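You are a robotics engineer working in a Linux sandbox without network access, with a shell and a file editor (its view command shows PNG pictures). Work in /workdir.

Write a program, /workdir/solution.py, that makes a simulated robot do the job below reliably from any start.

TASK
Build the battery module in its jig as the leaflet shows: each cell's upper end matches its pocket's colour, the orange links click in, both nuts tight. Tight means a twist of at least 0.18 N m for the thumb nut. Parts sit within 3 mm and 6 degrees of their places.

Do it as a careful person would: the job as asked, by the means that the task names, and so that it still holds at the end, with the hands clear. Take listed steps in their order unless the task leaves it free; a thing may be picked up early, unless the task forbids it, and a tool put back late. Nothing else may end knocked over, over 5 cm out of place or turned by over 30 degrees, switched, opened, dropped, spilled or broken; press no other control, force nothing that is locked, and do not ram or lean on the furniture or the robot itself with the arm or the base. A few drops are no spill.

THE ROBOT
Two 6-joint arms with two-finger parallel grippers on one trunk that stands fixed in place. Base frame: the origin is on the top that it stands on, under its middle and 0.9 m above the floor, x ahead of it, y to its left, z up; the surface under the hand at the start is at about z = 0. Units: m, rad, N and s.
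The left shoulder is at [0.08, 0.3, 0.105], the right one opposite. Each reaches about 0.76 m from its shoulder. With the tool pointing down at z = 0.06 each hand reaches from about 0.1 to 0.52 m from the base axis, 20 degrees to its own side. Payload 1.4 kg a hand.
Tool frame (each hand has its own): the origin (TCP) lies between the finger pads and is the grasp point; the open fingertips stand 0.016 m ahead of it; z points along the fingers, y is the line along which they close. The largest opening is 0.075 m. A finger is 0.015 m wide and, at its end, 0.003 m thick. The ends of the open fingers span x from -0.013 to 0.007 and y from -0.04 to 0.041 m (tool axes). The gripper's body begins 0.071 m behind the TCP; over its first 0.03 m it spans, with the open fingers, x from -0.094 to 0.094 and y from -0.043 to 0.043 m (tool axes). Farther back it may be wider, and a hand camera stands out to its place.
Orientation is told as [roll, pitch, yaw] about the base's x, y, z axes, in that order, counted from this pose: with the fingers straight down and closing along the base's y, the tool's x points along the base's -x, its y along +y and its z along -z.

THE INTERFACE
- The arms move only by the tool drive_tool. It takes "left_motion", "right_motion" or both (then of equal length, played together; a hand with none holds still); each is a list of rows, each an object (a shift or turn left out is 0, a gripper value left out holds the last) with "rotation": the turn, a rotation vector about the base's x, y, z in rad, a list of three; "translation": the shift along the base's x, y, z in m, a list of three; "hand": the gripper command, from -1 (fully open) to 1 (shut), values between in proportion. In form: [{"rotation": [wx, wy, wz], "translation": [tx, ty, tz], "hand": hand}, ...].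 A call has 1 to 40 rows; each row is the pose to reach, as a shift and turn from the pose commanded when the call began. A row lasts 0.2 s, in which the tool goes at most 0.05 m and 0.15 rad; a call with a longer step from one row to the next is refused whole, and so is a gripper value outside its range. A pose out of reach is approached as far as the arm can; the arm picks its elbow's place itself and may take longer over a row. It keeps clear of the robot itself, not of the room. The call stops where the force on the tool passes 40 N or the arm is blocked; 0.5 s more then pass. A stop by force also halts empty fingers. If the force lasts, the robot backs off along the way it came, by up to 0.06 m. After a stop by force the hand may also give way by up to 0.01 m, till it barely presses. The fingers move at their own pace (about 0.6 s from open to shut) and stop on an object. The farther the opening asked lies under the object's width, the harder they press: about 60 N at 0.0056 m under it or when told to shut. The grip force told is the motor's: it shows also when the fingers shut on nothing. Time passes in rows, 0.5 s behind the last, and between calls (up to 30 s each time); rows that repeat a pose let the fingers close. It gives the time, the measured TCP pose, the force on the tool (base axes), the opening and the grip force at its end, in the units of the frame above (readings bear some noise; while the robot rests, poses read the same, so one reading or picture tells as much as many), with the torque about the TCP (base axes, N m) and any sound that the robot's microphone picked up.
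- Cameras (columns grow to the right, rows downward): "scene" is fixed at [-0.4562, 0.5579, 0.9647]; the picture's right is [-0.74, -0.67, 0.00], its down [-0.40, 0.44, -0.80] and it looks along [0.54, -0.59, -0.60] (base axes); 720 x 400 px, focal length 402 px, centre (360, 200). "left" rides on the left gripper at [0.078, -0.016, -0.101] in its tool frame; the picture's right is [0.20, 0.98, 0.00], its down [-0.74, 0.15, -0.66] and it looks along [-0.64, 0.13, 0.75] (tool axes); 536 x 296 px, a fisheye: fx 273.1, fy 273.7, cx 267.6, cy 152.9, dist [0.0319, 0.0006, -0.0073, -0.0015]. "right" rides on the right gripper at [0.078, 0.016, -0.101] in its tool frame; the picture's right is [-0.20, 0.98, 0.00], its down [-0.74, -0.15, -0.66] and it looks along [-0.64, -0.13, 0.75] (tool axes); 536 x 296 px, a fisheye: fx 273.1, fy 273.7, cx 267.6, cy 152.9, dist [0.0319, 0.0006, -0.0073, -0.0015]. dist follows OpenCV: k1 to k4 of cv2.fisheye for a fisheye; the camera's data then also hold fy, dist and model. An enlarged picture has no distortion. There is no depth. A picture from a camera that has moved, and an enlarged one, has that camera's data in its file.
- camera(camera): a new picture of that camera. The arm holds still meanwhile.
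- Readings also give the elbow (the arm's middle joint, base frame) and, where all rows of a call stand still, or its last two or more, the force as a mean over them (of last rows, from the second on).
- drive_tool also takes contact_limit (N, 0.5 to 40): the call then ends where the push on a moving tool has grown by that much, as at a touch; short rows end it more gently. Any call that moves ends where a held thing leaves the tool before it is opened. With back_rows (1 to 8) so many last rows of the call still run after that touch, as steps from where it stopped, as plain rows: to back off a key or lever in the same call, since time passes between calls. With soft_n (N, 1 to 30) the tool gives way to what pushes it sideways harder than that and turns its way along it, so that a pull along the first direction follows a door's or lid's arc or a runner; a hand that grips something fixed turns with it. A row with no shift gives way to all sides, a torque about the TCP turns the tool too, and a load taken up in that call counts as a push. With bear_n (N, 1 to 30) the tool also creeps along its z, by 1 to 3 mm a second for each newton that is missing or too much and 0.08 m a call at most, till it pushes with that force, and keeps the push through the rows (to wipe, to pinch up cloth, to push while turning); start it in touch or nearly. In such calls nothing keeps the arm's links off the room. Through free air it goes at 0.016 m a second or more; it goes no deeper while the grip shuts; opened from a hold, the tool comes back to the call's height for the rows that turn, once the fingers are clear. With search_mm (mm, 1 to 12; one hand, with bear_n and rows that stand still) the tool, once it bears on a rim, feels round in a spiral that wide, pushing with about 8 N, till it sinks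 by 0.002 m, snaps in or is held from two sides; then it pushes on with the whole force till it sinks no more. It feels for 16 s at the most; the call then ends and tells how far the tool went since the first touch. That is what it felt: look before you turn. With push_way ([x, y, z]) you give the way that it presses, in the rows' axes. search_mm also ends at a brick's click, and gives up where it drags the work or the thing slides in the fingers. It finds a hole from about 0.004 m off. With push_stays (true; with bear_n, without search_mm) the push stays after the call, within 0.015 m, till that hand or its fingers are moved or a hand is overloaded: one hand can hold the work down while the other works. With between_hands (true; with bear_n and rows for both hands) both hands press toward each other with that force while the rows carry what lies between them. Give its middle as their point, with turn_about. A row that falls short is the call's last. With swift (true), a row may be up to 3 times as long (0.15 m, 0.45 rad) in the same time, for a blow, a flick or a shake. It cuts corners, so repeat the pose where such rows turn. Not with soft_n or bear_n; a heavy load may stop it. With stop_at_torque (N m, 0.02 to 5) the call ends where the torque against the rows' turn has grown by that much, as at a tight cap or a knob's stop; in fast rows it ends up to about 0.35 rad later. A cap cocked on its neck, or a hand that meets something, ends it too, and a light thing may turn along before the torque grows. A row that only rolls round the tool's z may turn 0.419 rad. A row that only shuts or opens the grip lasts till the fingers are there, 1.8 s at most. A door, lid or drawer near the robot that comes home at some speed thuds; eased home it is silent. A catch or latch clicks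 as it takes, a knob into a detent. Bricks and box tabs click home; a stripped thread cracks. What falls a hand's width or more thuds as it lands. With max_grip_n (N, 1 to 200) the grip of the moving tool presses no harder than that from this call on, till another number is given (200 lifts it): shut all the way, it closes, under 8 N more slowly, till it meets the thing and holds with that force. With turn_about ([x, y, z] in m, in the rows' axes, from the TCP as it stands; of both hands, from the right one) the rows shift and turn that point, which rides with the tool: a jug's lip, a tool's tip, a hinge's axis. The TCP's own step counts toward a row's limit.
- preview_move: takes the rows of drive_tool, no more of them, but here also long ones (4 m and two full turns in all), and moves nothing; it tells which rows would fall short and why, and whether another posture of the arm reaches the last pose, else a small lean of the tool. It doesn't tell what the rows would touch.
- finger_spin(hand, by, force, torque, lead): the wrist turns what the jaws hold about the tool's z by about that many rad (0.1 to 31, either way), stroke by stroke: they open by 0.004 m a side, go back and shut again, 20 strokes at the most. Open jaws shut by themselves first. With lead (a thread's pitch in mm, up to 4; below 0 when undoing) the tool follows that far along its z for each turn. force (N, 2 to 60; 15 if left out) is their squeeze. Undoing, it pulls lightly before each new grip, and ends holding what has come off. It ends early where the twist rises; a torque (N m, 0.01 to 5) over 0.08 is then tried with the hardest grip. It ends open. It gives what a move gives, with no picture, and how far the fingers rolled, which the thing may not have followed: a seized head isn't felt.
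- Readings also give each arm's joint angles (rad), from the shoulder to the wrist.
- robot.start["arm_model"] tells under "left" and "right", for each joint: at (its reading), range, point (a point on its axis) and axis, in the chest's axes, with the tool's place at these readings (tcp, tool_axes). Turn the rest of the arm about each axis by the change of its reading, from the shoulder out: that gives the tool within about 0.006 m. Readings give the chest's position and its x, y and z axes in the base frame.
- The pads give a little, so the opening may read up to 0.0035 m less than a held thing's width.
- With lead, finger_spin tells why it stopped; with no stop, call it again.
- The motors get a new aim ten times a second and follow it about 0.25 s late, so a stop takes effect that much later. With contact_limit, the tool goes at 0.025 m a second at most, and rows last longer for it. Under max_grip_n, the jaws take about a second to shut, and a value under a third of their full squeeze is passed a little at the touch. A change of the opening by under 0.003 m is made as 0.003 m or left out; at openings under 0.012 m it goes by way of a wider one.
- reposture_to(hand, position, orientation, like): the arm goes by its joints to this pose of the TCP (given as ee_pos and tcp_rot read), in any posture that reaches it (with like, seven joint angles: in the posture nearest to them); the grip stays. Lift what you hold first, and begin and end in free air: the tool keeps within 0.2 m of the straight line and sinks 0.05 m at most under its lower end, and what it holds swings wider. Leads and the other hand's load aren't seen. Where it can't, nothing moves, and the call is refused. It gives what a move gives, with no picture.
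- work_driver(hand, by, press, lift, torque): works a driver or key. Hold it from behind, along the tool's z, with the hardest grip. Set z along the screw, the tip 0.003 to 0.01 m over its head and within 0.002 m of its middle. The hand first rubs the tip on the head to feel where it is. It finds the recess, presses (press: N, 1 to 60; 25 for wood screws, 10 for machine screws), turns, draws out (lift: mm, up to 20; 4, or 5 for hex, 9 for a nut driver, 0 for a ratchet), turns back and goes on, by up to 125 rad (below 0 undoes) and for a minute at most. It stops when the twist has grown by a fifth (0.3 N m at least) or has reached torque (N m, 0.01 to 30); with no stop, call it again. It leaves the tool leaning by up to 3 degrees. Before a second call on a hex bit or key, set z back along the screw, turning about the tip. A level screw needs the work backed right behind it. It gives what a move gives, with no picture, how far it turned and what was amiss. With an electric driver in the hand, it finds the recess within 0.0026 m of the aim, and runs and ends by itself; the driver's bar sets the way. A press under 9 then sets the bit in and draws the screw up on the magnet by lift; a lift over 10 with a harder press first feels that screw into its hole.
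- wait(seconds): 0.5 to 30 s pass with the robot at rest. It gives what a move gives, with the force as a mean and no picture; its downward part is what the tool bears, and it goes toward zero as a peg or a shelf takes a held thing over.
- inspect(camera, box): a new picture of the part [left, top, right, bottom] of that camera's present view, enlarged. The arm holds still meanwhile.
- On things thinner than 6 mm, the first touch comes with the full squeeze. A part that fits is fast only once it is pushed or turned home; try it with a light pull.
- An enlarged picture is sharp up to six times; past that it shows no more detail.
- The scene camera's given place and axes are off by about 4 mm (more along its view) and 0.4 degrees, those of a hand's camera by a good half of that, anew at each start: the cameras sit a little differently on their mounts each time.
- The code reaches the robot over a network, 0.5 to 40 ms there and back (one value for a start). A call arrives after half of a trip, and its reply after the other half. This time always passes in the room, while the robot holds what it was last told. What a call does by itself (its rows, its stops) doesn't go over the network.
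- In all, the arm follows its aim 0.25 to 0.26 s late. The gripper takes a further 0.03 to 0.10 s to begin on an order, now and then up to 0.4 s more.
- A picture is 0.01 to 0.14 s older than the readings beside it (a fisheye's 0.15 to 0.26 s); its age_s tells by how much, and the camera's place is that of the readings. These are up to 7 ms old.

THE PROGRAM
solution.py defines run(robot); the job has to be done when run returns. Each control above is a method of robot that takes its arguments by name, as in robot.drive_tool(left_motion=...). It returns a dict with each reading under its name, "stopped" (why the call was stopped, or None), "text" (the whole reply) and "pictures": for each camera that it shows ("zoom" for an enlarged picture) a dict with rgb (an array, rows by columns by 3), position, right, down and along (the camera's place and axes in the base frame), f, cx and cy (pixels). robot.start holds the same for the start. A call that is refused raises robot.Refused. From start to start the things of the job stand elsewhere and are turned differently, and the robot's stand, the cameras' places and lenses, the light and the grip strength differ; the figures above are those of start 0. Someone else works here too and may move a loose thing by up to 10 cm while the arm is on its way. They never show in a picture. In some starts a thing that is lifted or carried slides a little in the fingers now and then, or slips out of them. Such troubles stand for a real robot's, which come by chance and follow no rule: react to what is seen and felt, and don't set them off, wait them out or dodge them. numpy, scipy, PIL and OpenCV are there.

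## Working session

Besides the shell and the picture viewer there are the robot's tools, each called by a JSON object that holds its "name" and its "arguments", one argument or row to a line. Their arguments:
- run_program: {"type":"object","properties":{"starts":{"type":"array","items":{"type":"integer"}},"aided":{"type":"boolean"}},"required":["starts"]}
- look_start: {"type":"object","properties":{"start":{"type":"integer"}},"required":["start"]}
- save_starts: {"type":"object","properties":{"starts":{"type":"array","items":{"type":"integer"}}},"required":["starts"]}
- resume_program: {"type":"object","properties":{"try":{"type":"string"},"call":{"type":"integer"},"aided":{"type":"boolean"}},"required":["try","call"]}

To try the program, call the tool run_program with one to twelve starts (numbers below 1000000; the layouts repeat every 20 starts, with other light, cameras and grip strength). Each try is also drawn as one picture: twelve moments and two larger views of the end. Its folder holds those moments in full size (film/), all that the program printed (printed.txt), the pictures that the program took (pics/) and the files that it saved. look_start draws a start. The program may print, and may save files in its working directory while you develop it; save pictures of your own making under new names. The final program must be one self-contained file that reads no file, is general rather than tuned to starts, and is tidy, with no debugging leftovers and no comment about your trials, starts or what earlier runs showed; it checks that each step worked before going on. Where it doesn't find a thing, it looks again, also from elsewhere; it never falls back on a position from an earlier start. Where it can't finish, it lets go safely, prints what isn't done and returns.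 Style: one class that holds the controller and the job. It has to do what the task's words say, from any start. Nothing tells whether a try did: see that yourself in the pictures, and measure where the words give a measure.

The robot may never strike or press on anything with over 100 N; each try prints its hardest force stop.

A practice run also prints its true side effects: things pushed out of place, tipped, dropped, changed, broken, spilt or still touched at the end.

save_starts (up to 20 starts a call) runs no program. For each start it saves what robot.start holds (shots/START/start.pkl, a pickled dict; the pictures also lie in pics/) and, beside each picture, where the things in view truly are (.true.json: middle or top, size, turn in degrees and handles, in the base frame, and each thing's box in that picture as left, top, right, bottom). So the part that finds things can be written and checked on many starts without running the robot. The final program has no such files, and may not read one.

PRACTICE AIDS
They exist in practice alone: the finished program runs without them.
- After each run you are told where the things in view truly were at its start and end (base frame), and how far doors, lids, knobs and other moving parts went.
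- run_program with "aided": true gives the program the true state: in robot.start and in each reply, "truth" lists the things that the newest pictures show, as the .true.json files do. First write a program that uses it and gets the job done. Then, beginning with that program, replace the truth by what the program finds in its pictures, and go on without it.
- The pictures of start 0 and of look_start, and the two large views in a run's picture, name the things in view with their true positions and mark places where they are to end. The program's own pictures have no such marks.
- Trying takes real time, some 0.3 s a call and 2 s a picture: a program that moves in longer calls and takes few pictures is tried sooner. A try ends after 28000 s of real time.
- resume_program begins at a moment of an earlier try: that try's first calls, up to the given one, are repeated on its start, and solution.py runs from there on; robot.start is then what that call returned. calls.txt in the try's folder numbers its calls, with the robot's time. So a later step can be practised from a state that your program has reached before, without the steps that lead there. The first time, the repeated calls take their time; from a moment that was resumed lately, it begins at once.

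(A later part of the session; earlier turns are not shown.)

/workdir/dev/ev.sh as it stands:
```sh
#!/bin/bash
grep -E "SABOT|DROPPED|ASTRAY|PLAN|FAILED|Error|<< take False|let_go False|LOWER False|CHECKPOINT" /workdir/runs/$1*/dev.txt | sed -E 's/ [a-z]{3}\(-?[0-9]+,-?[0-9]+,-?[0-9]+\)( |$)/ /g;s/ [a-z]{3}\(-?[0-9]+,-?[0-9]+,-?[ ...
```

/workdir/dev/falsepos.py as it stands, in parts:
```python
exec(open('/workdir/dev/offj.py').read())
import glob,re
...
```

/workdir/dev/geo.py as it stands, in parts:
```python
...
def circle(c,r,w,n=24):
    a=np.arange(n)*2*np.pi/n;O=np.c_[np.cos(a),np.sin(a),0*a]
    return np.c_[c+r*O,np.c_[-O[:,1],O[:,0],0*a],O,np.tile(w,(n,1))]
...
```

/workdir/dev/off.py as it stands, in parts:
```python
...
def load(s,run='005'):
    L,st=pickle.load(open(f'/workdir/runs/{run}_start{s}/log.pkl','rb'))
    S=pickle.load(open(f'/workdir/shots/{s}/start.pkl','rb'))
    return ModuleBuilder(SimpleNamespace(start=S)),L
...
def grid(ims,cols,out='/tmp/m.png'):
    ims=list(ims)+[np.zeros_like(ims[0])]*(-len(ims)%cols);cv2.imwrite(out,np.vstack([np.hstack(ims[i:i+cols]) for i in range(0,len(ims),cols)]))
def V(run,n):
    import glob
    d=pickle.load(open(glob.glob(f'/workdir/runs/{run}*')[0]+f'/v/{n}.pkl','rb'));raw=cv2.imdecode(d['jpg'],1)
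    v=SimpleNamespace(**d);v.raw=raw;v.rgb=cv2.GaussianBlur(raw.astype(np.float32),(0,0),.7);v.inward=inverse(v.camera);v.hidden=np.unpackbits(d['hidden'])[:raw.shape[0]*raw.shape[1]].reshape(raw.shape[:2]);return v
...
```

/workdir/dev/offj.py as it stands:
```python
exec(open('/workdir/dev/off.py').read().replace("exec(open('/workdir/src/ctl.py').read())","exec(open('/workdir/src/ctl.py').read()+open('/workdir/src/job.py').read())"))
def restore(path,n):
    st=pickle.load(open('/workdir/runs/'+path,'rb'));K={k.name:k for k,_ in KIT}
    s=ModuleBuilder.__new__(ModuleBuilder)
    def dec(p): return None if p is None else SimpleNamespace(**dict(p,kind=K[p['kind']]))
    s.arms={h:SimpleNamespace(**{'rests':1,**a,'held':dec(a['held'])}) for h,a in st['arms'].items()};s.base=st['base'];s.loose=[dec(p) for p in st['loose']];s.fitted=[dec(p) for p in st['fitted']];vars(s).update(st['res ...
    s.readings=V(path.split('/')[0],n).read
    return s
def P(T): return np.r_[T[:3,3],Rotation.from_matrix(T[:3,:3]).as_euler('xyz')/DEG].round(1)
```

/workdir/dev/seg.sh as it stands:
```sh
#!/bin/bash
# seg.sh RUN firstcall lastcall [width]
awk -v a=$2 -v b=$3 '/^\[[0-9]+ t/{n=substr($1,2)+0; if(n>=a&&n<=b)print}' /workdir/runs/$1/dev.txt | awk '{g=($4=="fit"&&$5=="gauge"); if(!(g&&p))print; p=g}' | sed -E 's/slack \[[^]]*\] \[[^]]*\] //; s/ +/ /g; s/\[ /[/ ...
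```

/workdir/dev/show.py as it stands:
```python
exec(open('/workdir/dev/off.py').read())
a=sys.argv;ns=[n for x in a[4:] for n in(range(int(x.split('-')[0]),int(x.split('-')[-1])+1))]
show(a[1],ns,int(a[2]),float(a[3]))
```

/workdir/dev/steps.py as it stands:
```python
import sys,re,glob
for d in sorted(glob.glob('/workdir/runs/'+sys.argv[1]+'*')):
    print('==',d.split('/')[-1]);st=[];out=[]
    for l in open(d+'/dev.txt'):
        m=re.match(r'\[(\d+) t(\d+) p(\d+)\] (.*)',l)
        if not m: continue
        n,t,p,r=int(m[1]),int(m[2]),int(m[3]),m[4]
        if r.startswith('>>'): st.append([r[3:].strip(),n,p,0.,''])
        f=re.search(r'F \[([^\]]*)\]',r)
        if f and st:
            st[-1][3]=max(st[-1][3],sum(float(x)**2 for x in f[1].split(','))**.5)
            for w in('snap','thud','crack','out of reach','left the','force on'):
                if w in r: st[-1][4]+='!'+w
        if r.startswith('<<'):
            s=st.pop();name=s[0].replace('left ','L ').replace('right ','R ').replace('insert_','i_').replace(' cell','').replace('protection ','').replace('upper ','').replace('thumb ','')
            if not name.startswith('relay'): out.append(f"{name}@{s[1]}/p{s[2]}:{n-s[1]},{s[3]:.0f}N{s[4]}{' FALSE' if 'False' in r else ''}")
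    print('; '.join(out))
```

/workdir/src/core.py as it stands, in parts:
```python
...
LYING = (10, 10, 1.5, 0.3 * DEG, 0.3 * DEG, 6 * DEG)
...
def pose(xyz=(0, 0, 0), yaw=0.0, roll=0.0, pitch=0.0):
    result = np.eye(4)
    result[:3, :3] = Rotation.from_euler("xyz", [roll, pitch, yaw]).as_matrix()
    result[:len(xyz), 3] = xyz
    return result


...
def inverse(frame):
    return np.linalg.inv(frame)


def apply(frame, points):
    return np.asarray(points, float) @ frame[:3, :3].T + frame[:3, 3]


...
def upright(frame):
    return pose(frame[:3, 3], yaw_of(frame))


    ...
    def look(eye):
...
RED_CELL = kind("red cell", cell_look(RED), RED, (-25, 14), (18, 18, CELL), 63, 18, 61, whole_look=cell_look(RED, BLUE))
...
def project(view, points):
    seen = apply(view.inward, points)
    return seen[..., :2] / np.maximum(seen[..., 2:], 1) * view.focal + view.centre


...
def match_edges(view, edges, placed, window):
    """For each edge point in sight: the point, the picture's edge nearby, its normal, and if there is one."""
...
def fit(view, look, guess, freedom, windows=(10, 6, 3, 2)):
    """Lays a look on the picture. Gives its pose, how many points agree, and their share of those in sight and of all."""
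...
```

```bash
cd /workdir; cat > /tmp/t23.py <<'EOF'
exec(open('/workdir/dev/offj.py').read())
ims=[]
for run,ns in (('034_start120',(28,30,34)),('034_start121',(25,26,27)),('027_start114',(21,22,25))):
    F=pickle.load(open(f'/workdir/runs/{run}/fits.pkl','rb'))[0]
    for n in ns:
        v=V(run,n);pts=[p for i,w,p in F if i==n]
        c=project(v,pts[0]).mean(0) if pts else v.centre
        im=v.raw[...,::-1].copy();k=4;x0,y0=(np.clip(c-50,0,None)).astype(int)
        im=cv2.resize(np.pad(im,((0,100),(0,100),(0,0)))[y0:y0+100,x0:x0+100],None,fx=k,fy=k,interpolation=cv2.INTER_CUBIC)
        for p in pts:
            for u in project(v,p): cv2.circle(im,tuple(((u-[x0,y0]+.5)*k-.5).astype(int)),1,(0,255,0),-1)
        cv2.putText(im,f'{run} {n} {v.raw.shape} f{v.focal:.0f}',(3,14),0,.45,(0,255,255),1);ims.append(im)
grid(ims,3)
EOF
python3 /tmp/t23.py
```

```text
(no output)
```

View /tmp/m.png

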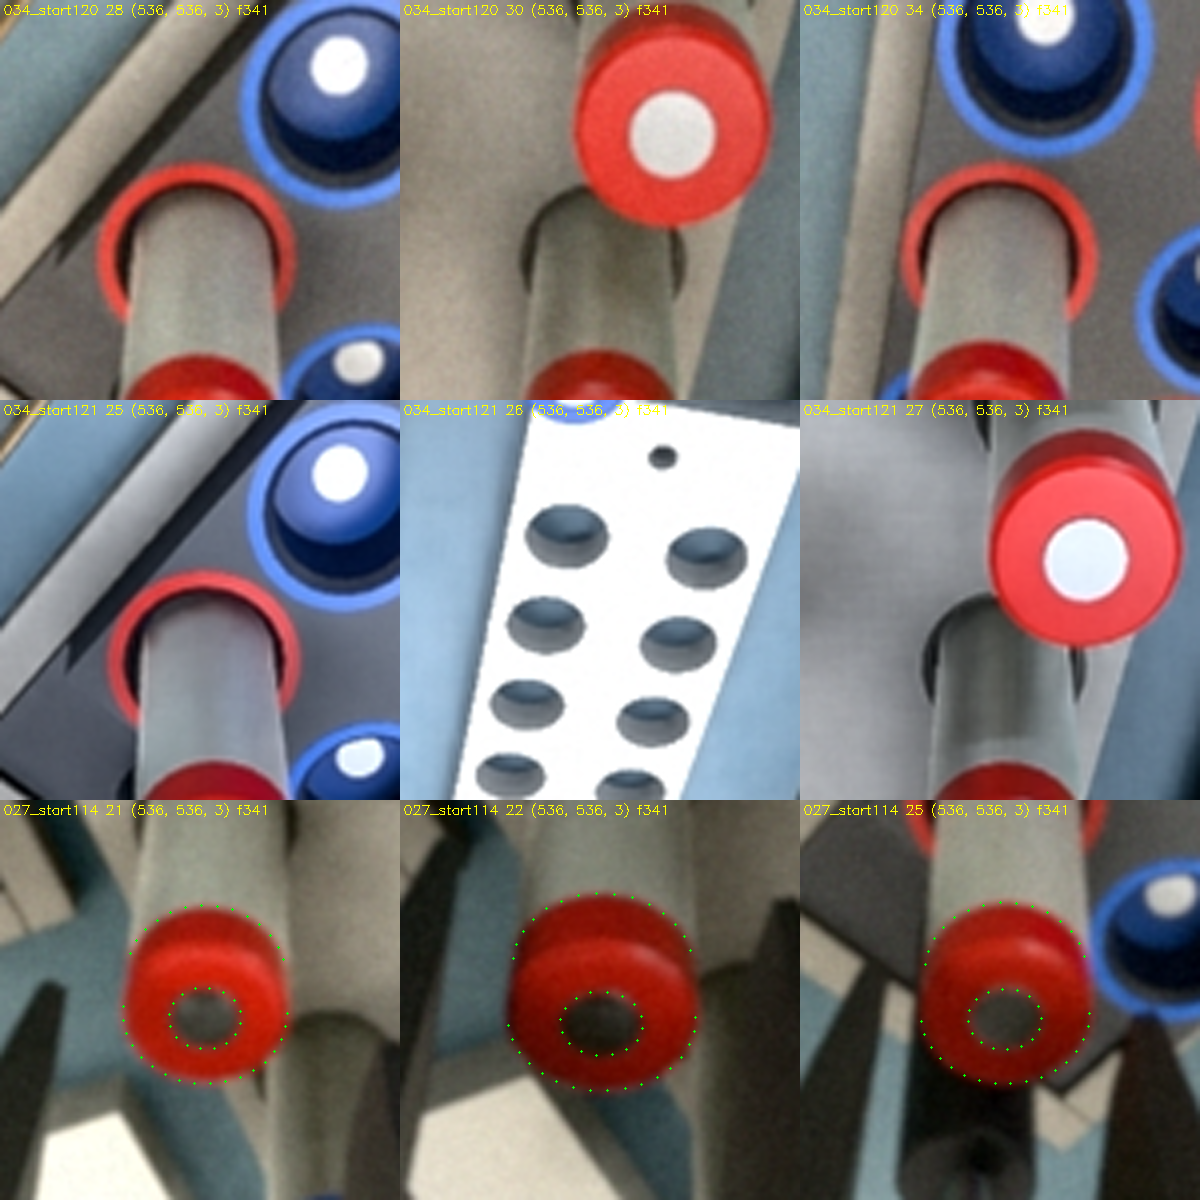

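```bash
cd /workdir; cat > /tmp/t23.py <<'EOF'
exec(open('/workdir/dev/offj.py').read())
ims=[]
for run,ns in (('034_start120',(28,30,34)),('034_start121',(25,27,28))):
    F=pickle.load(open(f'/workdir/runs/{run}/fits.pkl','rb'))[0];print(len(F),[(i,w,len(p)) for i,w,p in F][18:26])
    for n in ns:
        v=V(run,n);g=v.hand@pose([0,0,-61-29]);g=upright(g)
        r=fit(v,RED_CELL.look,g,LYING);print(n,r.count,r.share,P(r.pose))
        E=RED_CELL.look(apply(inverse(r.pose),v.camera[:3,3]));pts,q,nn,ok=match_edges(v,E,r.pose,2)
        U=project(v,apply(r.pose,pts));c=U.mean(0)
        im=v.raw[...,::-1].copy();k=4;x0,y0=(np.clip(c-50,0,None)).astype(int)
        im=cv2.resize(np.pad(im,((0,100),(0,100),(0,0)))[y0:y0+100,x0:x0+100],None,fx=k,fy=k,interpolation=cv2.INTER_CUBIC)
        for u,o in zip(U,ok): cv2.circle(im,tuple(((u-[x0,y0]+.5)*k-.5).astype(int)),2,(0,255,0) if o else (255,0,255),-1)
        ims.append(im)
grid(ims,3)
EOF
python3 /tmp/t23.py
```

```text
228 [(30, 'track', 48), (31, 'track', 48), (32, 'gauge', 94), (32, 'refine_base', 352), (33, 'refine_base', 352), (34, 'track', 48), (36, 'track', 48), (37, 'track', 48)]
28 48 1.0 [244.2  69.7  16.5   0.   -0.  -59.6]
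30 48 1.0 [331.1 296.5  11.1   0.   -0.  -90. ]
34 46 0.9583333333333334 [243.9 126.8  17.1  -0.   -0.  -89.8]
181 [(27, 'track', 48), (28, 'track', 48), (29, 'gauge', 94), (29, 'refine_base', 352), (30, 'gauge', 94), (30, 'refine_base', 352), (31, 'gauge', 94), (31, 'refine_base', 352)]
25 48 1.0 [247.7  72.   16.6   0.    0.  -59.8]
27 47 0.9791666666666666 [335.1 295.4  10.5   0.   -0.  -90. ]
28 7 0.14583333333333334 [337.9 293.5 -18.2  -0.    0.  -90. ]
```

```bash
cd /workdir; diff <(sed -n '1,/^class ModuleBuilder/p' runs/034_start120/solution.py) src/core.py | head; cat > /tmp/t24.py <<'EOF'
exec(open('/workdir/dev/offj.py').read())
run='034_start120'
F=pickle.load(open(f'/workdir/runs/{run}/fits.pkl','rb'))[0]
for i,w,p in F[18:20]:
    v=V(run,i);print(i,w,p.mean(0),p.min(0),p.max(0),project(v,p).mean(0),project(v,p).std(0));print(P(v.hand),v.centre,v.focal)
    print(p[::6])
EOF
python3 /tmp/t24.py; cat runs/034_start120/printed.txt | head -5; python3 -c "import numpy,cv2,scipy;print(numpy.__version__,cv2.__version__,scipy.__version__)"
```

```text
603,605d602
< 
< 
< class ModuleBuilder:
30 track [ 330.88  297.28 -391.7 ] [  321.81   288.44 -1422.77] [339.86 306.05  77.23] [262.96 257.6 ] [  9.96 102.81]
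[332.2 297.3 101.8  -0.2  -0.1 -90. ] [266.4 377. ] 340.9
[[  339.86   297.34    76.73]
 [  326.01   289.94    76.73]
 [  335.9    289.94    76.73]
 [  338.11   302.1  -1422.77]
 [  328.98   305.88 -1422.77]
 [  321.98   298.89 -1422.77]
 [  330.96   301.24    77.23]
 [  328.2    294.58    77.23]]
31 track [ 331.9   295.69 -392.08] [  322.8    286.8  -1423.16] [340.9  304.57  76.85] [265.9  290.15] [ 10.99 124.08]
[330.5 297.9  72.9   0.   -0.1 -90. ] [266.4 377. ] 340.9
[[  340.9    295.7     76.34]
 [  327.05   288.3     76.35]
 [  336.94   288.3     76.34]
 [  339.1    300.61 -1423.16]
 [  329.96   304.4  -1423.16]
 [  322.97   297.4  -1423.15]
 [  332.     299.6     76.84]
 [  329.24   292.94    76.85]]
Stopped, since the blue cell does not stay in the fingers or in its place. Not done: cells, holder, links, board, lid, nuts.
cpu 88 pics 266
2.3.5 4.12.0 1.16.1
```

View /tmp/m.png

```text
The path /tmp/m.png does not exist. Please provide a valid path.
```

```bash
cd /workdir/src; sed -i 's/\bCAP\b/MAXCALLS/g' devtail.py x5.py; sed -i 's/MAXCALLS=1500/MAXCALLS=1700/' devtail.py; python3 - <<'EOF'
import ast
def names(f):
    t=ast.parse(open(f).read());o=set()
    for n in t.body:
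        if isinstance(n,(ast.FunctionDef,ast.ClassDef)):o.add(n.name)
        elif isinstance(n,ast.Assign):
            o|={x.id for tg in n.targets for x in ast.walk(tg) if isinstance(x,ast.Name) and isinstance(x.ctx,ast.Store)}
    return o
c=names('core.py')
for f in('devtail.py','drop.py','x2.py','x4.py','x5.py'):print(f,names(f)&c)
EOF
./mk.sh job.py devtail.py x2.py
```

```text
devtail.py {'fit'}
drop.py set()
x2.py set()
x4.py set()
x5.py set()
```

{"name": "run_program", "arguments": {
  "starts": [124]
}}

```text
start 124: the program ran to its end; ended at 1628 s after 1075 calls; force stops 0; side effects: none; picture: runs/035_start124/film.png
truly, at the start (base frame, m): module cell middle [0.284, 0.401, 0.045], turned -90.0 degrees; module cell middle [0.284, 0.329, 0.045], turned -90.0 degrees; module cell middle [0.284, 0.365, 0.045], turned -90.0 degrees; module cell middle [0.284, 0.293, 0.045], turned -90.0 degrees; module cell middle [0.284, 0.257, 0.045], turned -90.0 degrees; module cell middle [0.328, 0.401, 0.045], turned -90.0 degrees; module cell middle [0.328, 0.329, 0.045], turned -90.0 degrees; module cell middle [0.328, 0.365, 0.045], turned -90.0 degrees; module cell middle [0.328, 0.293, 0.045], turned -90.0 degrees; module cell middle [0.328, 0.257, 0.045], turned -90.0 degrees; upper cell holder middle [0.356, 0.127, 0.018], turned -90.0 degrees; protection board middle [0.386, 0.329, 0.023], turned -90.0 degrees; module lid middle [0.382, -0.214, 0.026], turned -90.0 degrees; cell link middle [0.286, -0.132, 0.019], turned -90.0 degrees; cell link middle [0.286, -0.17, 0.019], turned -90.0 degrees; cell link middle [0.286, -0.208, 0.019], turned -90.0 degrees
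truly, at the end (base frame, m): module cell middle [0.273, 0.155, 0.05], turned -90.0 degrees; module cell middle [0.272, 0.072, 0.05], turned -117.0 degrees; module cell middle [0.272, 0.099, 0.05], turned -45.0 degrees; module cell middle [0.24, 0.156, 0.05], turned -88.0 degrees; module cell middle [0.239, 0.072, 0.05], turned -87.0 degrees; module cell middle [0.273, 0.183, 0.05], turned -93.0 degrees; module cell middle [0.24, 0.183, 0.05], turned -90.0 degrees; module cell middle [0.273, 0.128, 0.05], turned -93.0 degrees; module cell middle [0.24, 0.128, 0.05], turned -89.0 degrees; module cell middle [0.24, 0.1, 0.05], turned -72.0 degrees; upper cell holder middle [0.255, 0.128, 0.08], turned -90.0 degrees; protection board middle [0.255, 0.128, 0.097], turned -90.0 degrees; module lid middle [0.255, 0.128, 0.099], turned -90.0 degrees; thumb nut middle [0.256, 0.045, 0.119], turned -78.0 degrees; thumb nut middle [0.256, 0.209, 0.119], turned -77.0 degrees; wheel hub bearing middle [0.32, -0.47, 0.041], slid to 0.0 (shut 0.0, open 0.007)
truly, parts that move: wheel hub bearing slides from 0 (shut) to 7 (open) mm: 0 at the start, 0 to 0 on the way, 0 at the end
The module is built and both nuts are tight.
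cpu 46 pics 224
```

```bash
cd /workdir; dev/ev.sh 035 150 | head; python3 dev/steps.py 035 | head -30; python3 dev/shares.py 035 | head -30; grep AUDIT runs/035*/dev.txt | tail -3 | cut -c1-600; grep -E "tz" runs/035*/dev.txt | grep -oE "tz', [-0-9.]+" | awk '$2>0.15{printf "%s ",$2}'
```

```text
[45 t64 p20] CHECKPOINT survey
[286 t363 p80] CHECKPOINT fit_cells
[319 t400 p89] CHECKPOINT fit_holder
[430 t560 p109] PLAN link [242, 103, 84, 0, 0, 0] ('left', [242, 103, 104, 0, 0, -90], None) 0.1
[433 t565 p110] noticed lin(242,101,71)ASTRAY[-1, 0, 2]
[653 t872 p150] CHECKPOINT fit_links
[688 t912 p159] CHECKPOINT fit_board
[741 t985 p171] LOWER False ('lid', np.float64(9.0))
[754 t998 p175] CHECKPOINT fit_lid
[1073 t1623 p224] CHECKPOINT fit_nuts
== 035_start124
prepare@0/p0:32,7N; survey@32/p14:13,3N; take L red@45/p20:10,2N; let_go@64/p25:3,5N; i_cell@55/p23:12,4N; take L red@67/p26:13,3N; let_go@90/p31:3,2N; i_cell@80/p29:13,2N; take L red@93/p32:12,4N; let_go@115/p37:3,2N; i_cell@105/p35:13,4N; take L red@118/p38:13,4N; let_go@140/p43:3,1N; i_cell@131/p41:12,3N; take L red@143/p44:10,2N; let_go@162/p49:3,1N; i_cell@153/p47:12,2N; take L blue@165/p50:11,4N; let_go@186/p55:3,3N; i_cell@176/p53:13,2N; take L blue@189/p56:12,9N; let_go@211/p61:3,2N; i_cell@201/p59:13,2N; take L blue@214/p62:11,4N; let_go@235/p67:3,1N; i_cell@225/p65:13,3N; take L blue@238/p68:12,4N; let_go@259/p73:3,1N; i_cell@250/p71:12,3N; take L blue@262/p74:11,6N; let_go@283/p79:3,1N; i_cell@273/p77:13,2N; study_module@286/p80:4,2N; take L holder@290/p81:12,3N; let_go@316/p88:3,1N; thread@302/p84:17,4N; take R link@319/p89:13,2N; set_down right@332/p92:8,3N; shift link right@319/p89:21,0N; take L link@340/p94:12,6N; let_go@359/p98:3,1N; press_link link@362/p99:7,18N!snap; i_link@352/p97:17,4N; take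 R link@369/p99:12,3N; set_down right@381/p102:8,3N; shift link right@369/p99:20,0N; take L link@389/p104:14,6N; let_go@413/p108:3,2N; press_link link@416/p109:14,35N FALSE; i_link@403/p107:27,6N FALSE; survey@430/p109:0,0N; take L link@430/p109:11,2N; set_down left@441/p113:8,4N; shift link left@430/p109:19,0N; take L link@449/p115:15,6N; let_go@474/p119:3,2N; press_link link@477/p120:8,17N!snap; i_link@464/p118:21,4N; take R link@485/p120:11,2N; set_down right@496/p123:8,2N; shift link right@485/p120:19,0N; take L link@504/p125:12,3N; let_go@528/p129:3,2N; press_link link@531/p130:10,24N!snap; i_link@516/p128:25,5N; take R link@541/p130:14,2N; set_down right@555/p133:8,7N; shift link right@541/p130:22,0N; take L link@563/p135:12,7N; let_go@585/p139:3,2N; press_link link@588/p140:9,26N!snap; i_link@575/p138:22,4N; take R link@597/p140:12,2N; set_down right@609/p143:8,3N; shift link right@597/p140:20,0N; take L link@617/p145:15,7N; let_go@641/p149:3,1N; press_link link@644/p150:9,19N!snap; i_link@632/p148:21,6N; study_module@653/p150:4,2N; take L board@657/p151:11,5N; let_go@685/p158:3,1N; thread@668/p154:20,4N; take R lid@688/p159:14,2N; set_down right@702/p162:8,3N; shift lid right@688/p159:22,0N; study_module@710/p164:5,2N; take L lid@715/p165:12,10N; let_go@751/p174:3,2N; thread@727/p168:27,11N; take R nut@754/p175:14,3N; set_down right@768/p178:8,4N; shift nut right@754/p175:22,0N; take L nut@776/p180:15,5N; let_go@808/p187:3,1N; thread@791/p183:20,5N; tighten nut@811/p188:102,6N; take R nut@913/p199:12,1N; set_down right@925/p202:8,2N; shift nut right@913/p199:20,0N; take L nut@933/p204:12,3N; let_go@960/p211:3,5N; thread@945/p207:18,6N; tighten nut@963/p212:99,6N; tighten nut@1062/p223:11,2N
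? 21 track 48
? 22 track 48
? 25 track 48
? 27 track 48
? 28 track 48
? 31 track 48
? 33 track 48
? 34 track 48
? 37 track 48
? 39 track 48
? 40 track 48
? 43 track 48
? 45 track 48
? 46 track 48
? 49 track 48
? 51 track 48
? 52 track 48
? 55 track 48
? 57 track 48
? 58 track 48
? 61 track 48
? 63 track 48
? 64 track 48
? 67 track 48
? 69 track 48
? 70 track 48
? 73 track 48
? 75 track 48
? 76 track 48
? 79 track 48
[688 t912 p159] AUDIT fit_board [0.26 0.13] 
[754 t998 p175] AUDIT fit_lid [0.26 0.13] 
[1073 t1623 p224] AUDIT fit_nuts [0.26 0.13] 
0.16 0.18 0.26 0.34 0.39 0.18 0.2 0.26 0.28 0.37 0.35 0.28 0.33 0.34 
```

View /workdir/runs/035_start124/film.png

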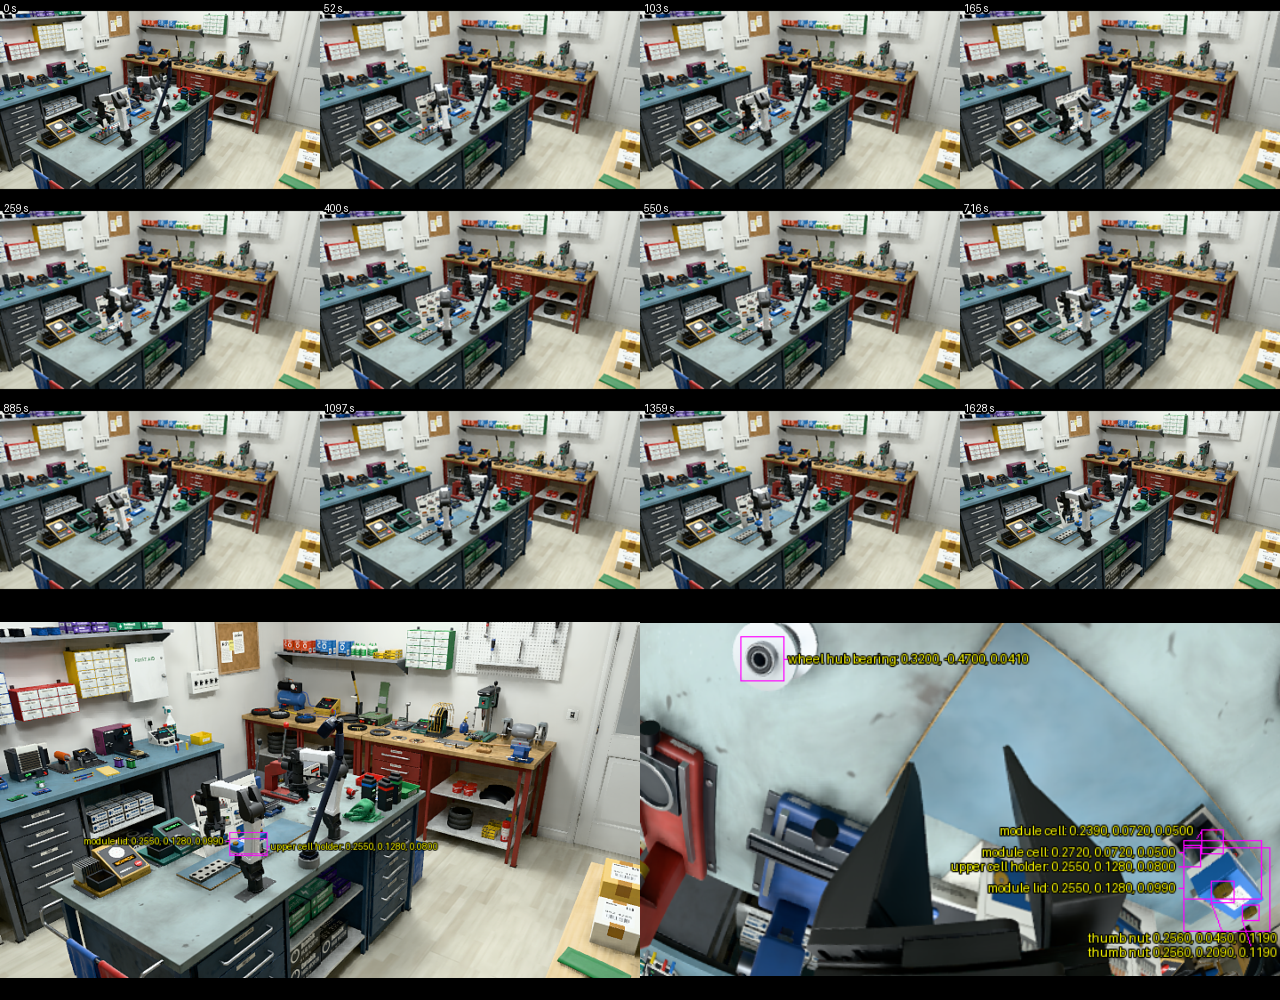

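```bash
cd /workdir; dev/seg.sh 035_start124 400 434 135; echo; dev/seg.sh 035_start124 728 754 130; python3 dev/show.py 035 4 0.6 105 106 107 108 109 117 118 119
```

```text
400 p107 l 2 [270.2 -54.8 34.] [-0. -0.2 -149.5] F [0.9, -0.7, -0.4] w 65.5 0.0 
401 p107 l 2 [270.7 -53.5 34.] [-0.1 0.2 -149.5] F [-0.3, 0.5, -0.8] w 65.5 0.1 
402 p107 l 2 [270.1 -52.3 33.7] [-0.2 0.2 -150.1] F [-0.3, 0.5, -1.0] w 51.3 25.3 {'max_grip_n': 30} 
403 p107 l 6 [268.9 -51.1 61.4] [-0.7 -0.2 -150.1] F [2.8, -4.9, 0.3] w 51.3 25.1 
403 p107 << take True
403 p107 >> insert_link
404 p107 l 5 [267.2 -50. 132.5] [-1.1 -0.2 -150.3] F [-0.3, 0.1, -0.5] w 51.3 26.0 
405 p107 l 11 [240.1 103.6 158.3] [-0.9 0.3 -90.4] F [1.1, -2.0, 0.1] w 51.3 26.2 
406 p107 l 6 [240.8 102.8 110.6] [-0.8 0.1 -90.] F [-0.1, -0.4, 0.1] w 51.3 25.5 
407 p107 l 2 [242.4 103.2 109.5] [-0.2 0.1 -89.7] F [0.0, -0.7, -0.3] w 51.3 25.5 
408 p108 fit gauge 50 0.88 d [0.1 -0.6 0.3] [1. -0.2 0.]
408 p108 fit refine_base 140 0.97 d [0.1 1.6 0.] [0. 0. -0.1]
409 p108 l 2 [242.8 105.2 108.6] [-0.4 -0.5 -90.] F [1.7, -2.3, 0.6] w 51.3 26.0 
410 p108 l 2 [242.8 105.4 108.6] [-0.4 -0.4 -89.9] F [0.1, -1.1, -1.4] w 51.3 25.5 
411 p108 l 2 [242.8 105.3 110.5] [-0.2 -1.3 -89.9] F [0.5, -0.6, 0.4] w 51.3 24.8 
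412 p108 l 2 [242.3 105.6 110.7] [-0.3 -1.1 -90.] F [-3.2, 3.4, -3.7] w 51.3 25.7 
413 p108 l 6 [241.9 105.8 104.8] [-0.3 -1.2 -90.] F [0.7, -1.6, 4.5] w 51.3 25.9 
413 p108 LOWER True ('link', np.float64(1.3))
413 p108 >> let_go
414 p108 l 2 [241.7 105.8 104.5] [-0.3 -1.2 -90.] F [0.5, -0.4, 1.4] w 66.2 0.0 
415 p108 l 6 [240.7 106.6 132.2] [-0.9 -1.1 -90.] F [-0.8, -0.3, -0.9] w 66.2 0.1 
416 p109 fit track 49 0.61 d [-0.5 -0.5 -0.8] [0. 0. -0.1]
416 p109 << let_go True
416 p109 >> press_link link
417 p109 l 16 [241.3 102.9 136.9] [-0.4 0.1 0.2] F [-0.1, -1.0, -0.2] w 0.0 4.1 
418 p109 l 4 [240.5 103.6 117.] [-0.2 0.2 0.3] F [1.1, -0.1, 1.3] w 0.0 3.9 
419 p109 l 2 [241.6 103.5 117.8] [-0.1 -0.1 0.5] F [0.0, 0.8, -0.5] w 0.0 4.2 
420 p109 l 4 [241.4 102.9 114.6] [-0.4 -0.2 0.5] F [1.6, -1.3, 2.1] w 0.0 3.8 
421 p109 l 6 [241.4 102.3 112.9] [-1.5 -1.2 0.3] F [0.4, -1.3, 10.4] w 0.0 3.9 {'bear_n': 12} 
422 p109 l 6 [240.5 102.2 112.] [-2.2 -1.4 0.4] F [2.7, 1.1, 19.1] w 0.0 4.2 {'bear_n': 20} 
423 p109 l 6 [240.2 102.1 111.4] [-2.8 -2. 0.3] F [2.1, 2.7, 23.6] w 0.0 4.2 {'bear_n': 25} 
424 p109 l 6 [239.1 102.7 107.6] [-2.8 -1.7 0.4] F [1.1, 3.6, 27.5] w 0.0 3.8 {'bear_n': 30} 
425 p109 l 5 [238.9 102.8 106.5] [-3. -1.6 0.4] F [1.4, 4.4, 29.4] w 0.0 4.3 
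426 p109 l 5 [238.8 102.9 106.2] [-3.5 -2. 0.4] F [0.1, 5.0, 31.3] w 0.0 4.0 
427 p109 l 5 [238.8 102.6 105.9] [-3.5 -2. 0.4] F [0.2, 5.5, 34.2] w 0.0 3.5 
428 p109 l 7 [240.6 100.9 112.4] [-2. -0.7 0.3] F [-2.2, 3.6, 5.6] w 0.0 3.9 
429 p109 l 6 [242.8 102.2 135.2] [1.3 0.5 0.7] F [-0.9, 1.0, -0.3] w 0.0 3.7 
430 p109 l 4 [243.4 102.6 145.3] [0.7 0.2 0.3] F [0.5, 0.3, -1.3] w 0.0 4.2 
430 p109 << press_link False
430 p109 << insert_link False
430 p109 >> survey 
430 p109 << survey 
430 p109 PLAN link [242, 103, 84, 0, 0, 0] ('left', [242, 103, 104, 0, 0, -90], None) 0.1
430 p109 >> shift link left 
430 p109 >> take left link
431 p109 l 3 [242.8 103.3 157.9] [0.6 -0. 0.3] F [0.0, -0.4, -0.3] w 0.0 4.4 
432 p109 l 16 [241.7 103.4 170.3] [-0.4 -0. -89.5] F [1.2, -0.1, -0.1] w 75.1 0.0 
433 p110 noticed lin(242,101,71)ASTRAY[-1, 0, 2]
434 p110 l 4 [241.4 101.5 142.6] [-0.3 -0. -88.3] F [1.1, -1.0, 1.3] w 61.0 0.1 

728 p168 l 6 [305. -53. 157.] [4.7 0.5 -150.4] F [1.7, -1.6, -2.6] w 59.2 27.2 
729 p168 l 11 [241.7 129.6 160.4] [-0.7 0.6 -89.7] F [2.2, -2.6, 2.3] w 59.2 26.9 
730 p168 l 3 [242. 130.6 156.2] [-0.7 0.7 -89.7] F [1.0, -2.1, -0.1] w 59.2 27.7 
731 p169 fit gauge 121 0.87 d [0.3 -0.7 0.2] [-0.1 -0.7 -0.1]
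732 p169 l 3 [241.1 131.7 148.8] [-1.4 0.6 -89.7] F [0.0, 0.0, -0.2] w 59.2 27.5 
733 p169 l 2 [241.9 131.8 147.5] [-1. 0.7 -89.2] F [1.4, -0.7, -0.5] w 59.2 27.5 
734 p169 l 2 [242.2 131.9 147.6] [-1.1 0.6 -89.7] F [0.3, 0.1, -1.0] w 59.2 27.0 
735 p169 l 2 [242. 131.7 148.4] [-0.8 0.6 -89.3] F [-0.2, -0.2, -1.0] w 59.2 27.0 
736 p170 fit gauge 125 0.9 d [0. 0.1 0.] [0. -0.1 0.]
737 p170 l 7 [241.6 132.2 137.6] [-1.2 0.7 -89.4] F [-1.1, -0.8, -0.6] w 59.2 26.8 
738 p171 fit gauge 129 0.93 d [0. 0. -0.] [-0. 0. 0.]
739 p171 l 6 [241.8 131.8 119.1] [-1. 0.7 -89.4] F [0.5, 0.4, -0.5] w 59.2 26.6 
740 p171 l 8 [241.7 131.4 114.7] [-0.8 0.1 -89.4] F [1.8, -2.9, 10.2] w 59.2 26.5 
741 p171 l 27 [242.1 131.5 114.9] [-1.1 -0.1 -89.6] F [0.5, 0.0, 5.1] w 59.2 27.0 
741 p171 LOWER False ('lid', np.float64(9.0))
742 p171 l 5 [241.7 132. 147.1] [-1.3 0.2 -89.6] F [-1.9, 0.6, -2.1] w 59.2 27.0 
743 p171 l 2 [242.4 131.8 148.9] [-1.4 0.7 -89.7] F [-0.5, 0.3, -0.5] w 59.2 27.0 
744 p171 l 2 [242.3 131.2 148.2] [-0.8 0.8 -89.3] F [0.4, 0.2, -1.5] w 59.2 27.0 
745 p172 fit gauge 124 0.89 d [-0.1 0.1 0.1] [0.6 0.2 -0.]
746 p172 l 2 [241.6 131.7 149.] [-0.5 0.2 -89.3] F [0.7, 0.0, -1.5] w 59.2 27.0 
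747 p172 l 8 [241.5 132.2 138.7] [-1. -0.1 -89.5] F [-0.1, -0.8, -0.8] w 59.2 26.8 
748 p173 fit gauge 129 0.93 d [-0. 0.1 0.1] [0. 0. 0.]
749 p173 l 6 [242.1 131.3 119.1] [-0.9 -0.3 -89.6] F [-0.7, 0.6, 0.1] w 59.2 27.0 
750 p173 l 8 [242. 131.4 105.9] [-0.8 -0.5 -89.6] F [-0.1, -0.2, 1.7] w 59.2 27.2 
750 p173 LOWER True ('lid', np.float64(-0.2))
751 p174 fit gauge 113 0.81 d [-0.2 0.1 0.2] [-0. 0.4 0.1]
751 p174 >> let_go
752 p174 l 2 [241.9 131.3 105.6] [-0.8 -0.3 -89.6] F [-0.1, -0.3, 1.5] w 74.2 0.1 
753 p174 l 6 [242. 131.9 134.4] [-0.9 -0.3 -89.6] F [-0.5, -0.4, 0.1] w 74.2 0.1 
754 p175 fit track 132 0.82 d [-0.3 0.5 -0.4] [0. 0.1 -0.2]
754 p175 << let_go True
754 p175 << thread True
754 p175 AUDIT fit_lid [0.26 0.13] 
754 p175 CHECKPOINT fit_lid
754 p175 >> shift thumb nut right
754 p175 >> take right thumb nut 
```

View /tmp/m.png

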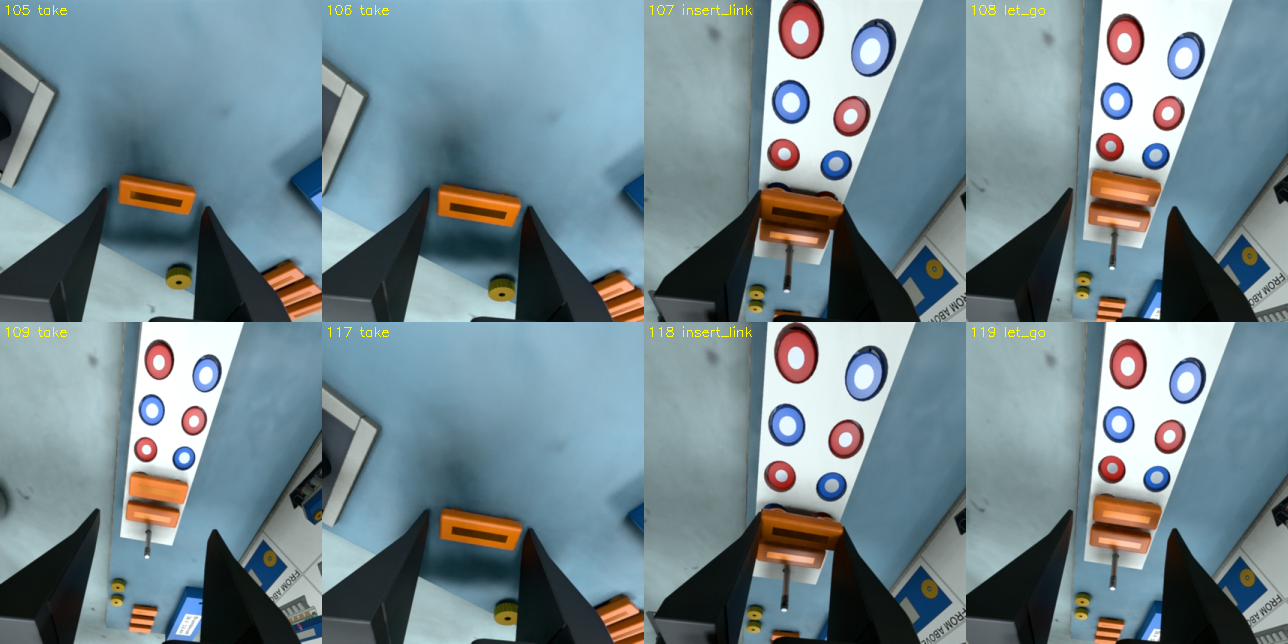

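```bash
cd /workdir; for r in runs/035_start124 runs/027_start11[4689]; do echo $r; awk '/>> press_link/{p=1;next} /<< press_link/{p=0;print out; out=""} p&&/bear_n|snap/{match($0,/\[ *[0-9.]+ +[0-9.]+ +[0-9.]+ *\]/);split(substr($0,RSTART+1,RLENGTH-2),a," ");match($0,/F \[[^]]*\]/);split(substr($0,RSTART+3,RLENGTH-4),f,", ");out=out sprintf("%s/%s%s  ",a[3],f[3],($0~/snap/?"*":""))}' $r/dev.txt; done; grep -B1 -A3 -E "^ *42[34]\b" runs/035_start124/calls.txt | cut -c1-200 | head
```

```text
runs/035_start124
112.6/9.7  110.5/17.7*  
112.9/10.4  112./19.1  111.4/23.6  107.6/27.5  
112.5/10.5  110.4/16.7*  
112.3/12.0  111.1/19.1  109.5/23.7*  
112.3/12.7  111./18.9  109.1/25.5*  
111.5/11.1  110.1/19.3*  
runs/027_start114
113.4/9.7  111.2/18.6*  
112.4/11.8  111.8/18.9  110.4/21.9*  
112.2/10.4  110.4/20.3*  
111.9/7.7  110.1/18.3*  
111.5/12.6  109.7/19.8*  
runs/027_start116
113./10.8  111.7/18.2  110.3/23.5*  
112.9/11.4  112./17.5  110.2/23.7*  
111.8/11.5*  
112.4/10.3  110.7/16.6*  
112.6/12.0  110.9/19.3*  
runs/027_start118
112.4/9.0  110.5/18.6*  
112.5/9.5  110.6/18.8*  
112.6/10.4  110.6/18.2*  
112.2/10.1  111.3/18.9  110.9/23.3  107./29.3  105.9/31.0*  
112.2/11.8  110.8/19.0*  
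runs/027_start119
112.8/9.6  111./17.0*  
112./10.2  110.8/19.4*  
112.5/9.7  111.3/18.8  110.2/24.9*  
112.1/11.8  110.7/19.1*  
111.8/10.5  110.2/19.8*  
422 546.5 s drive_tool
423 548.3 s drive_tool
424 550.0 s drive_tool
425 551.5 s drive_tool
426 553.1 s drive_tool
427 554.6 s drive_tool
```

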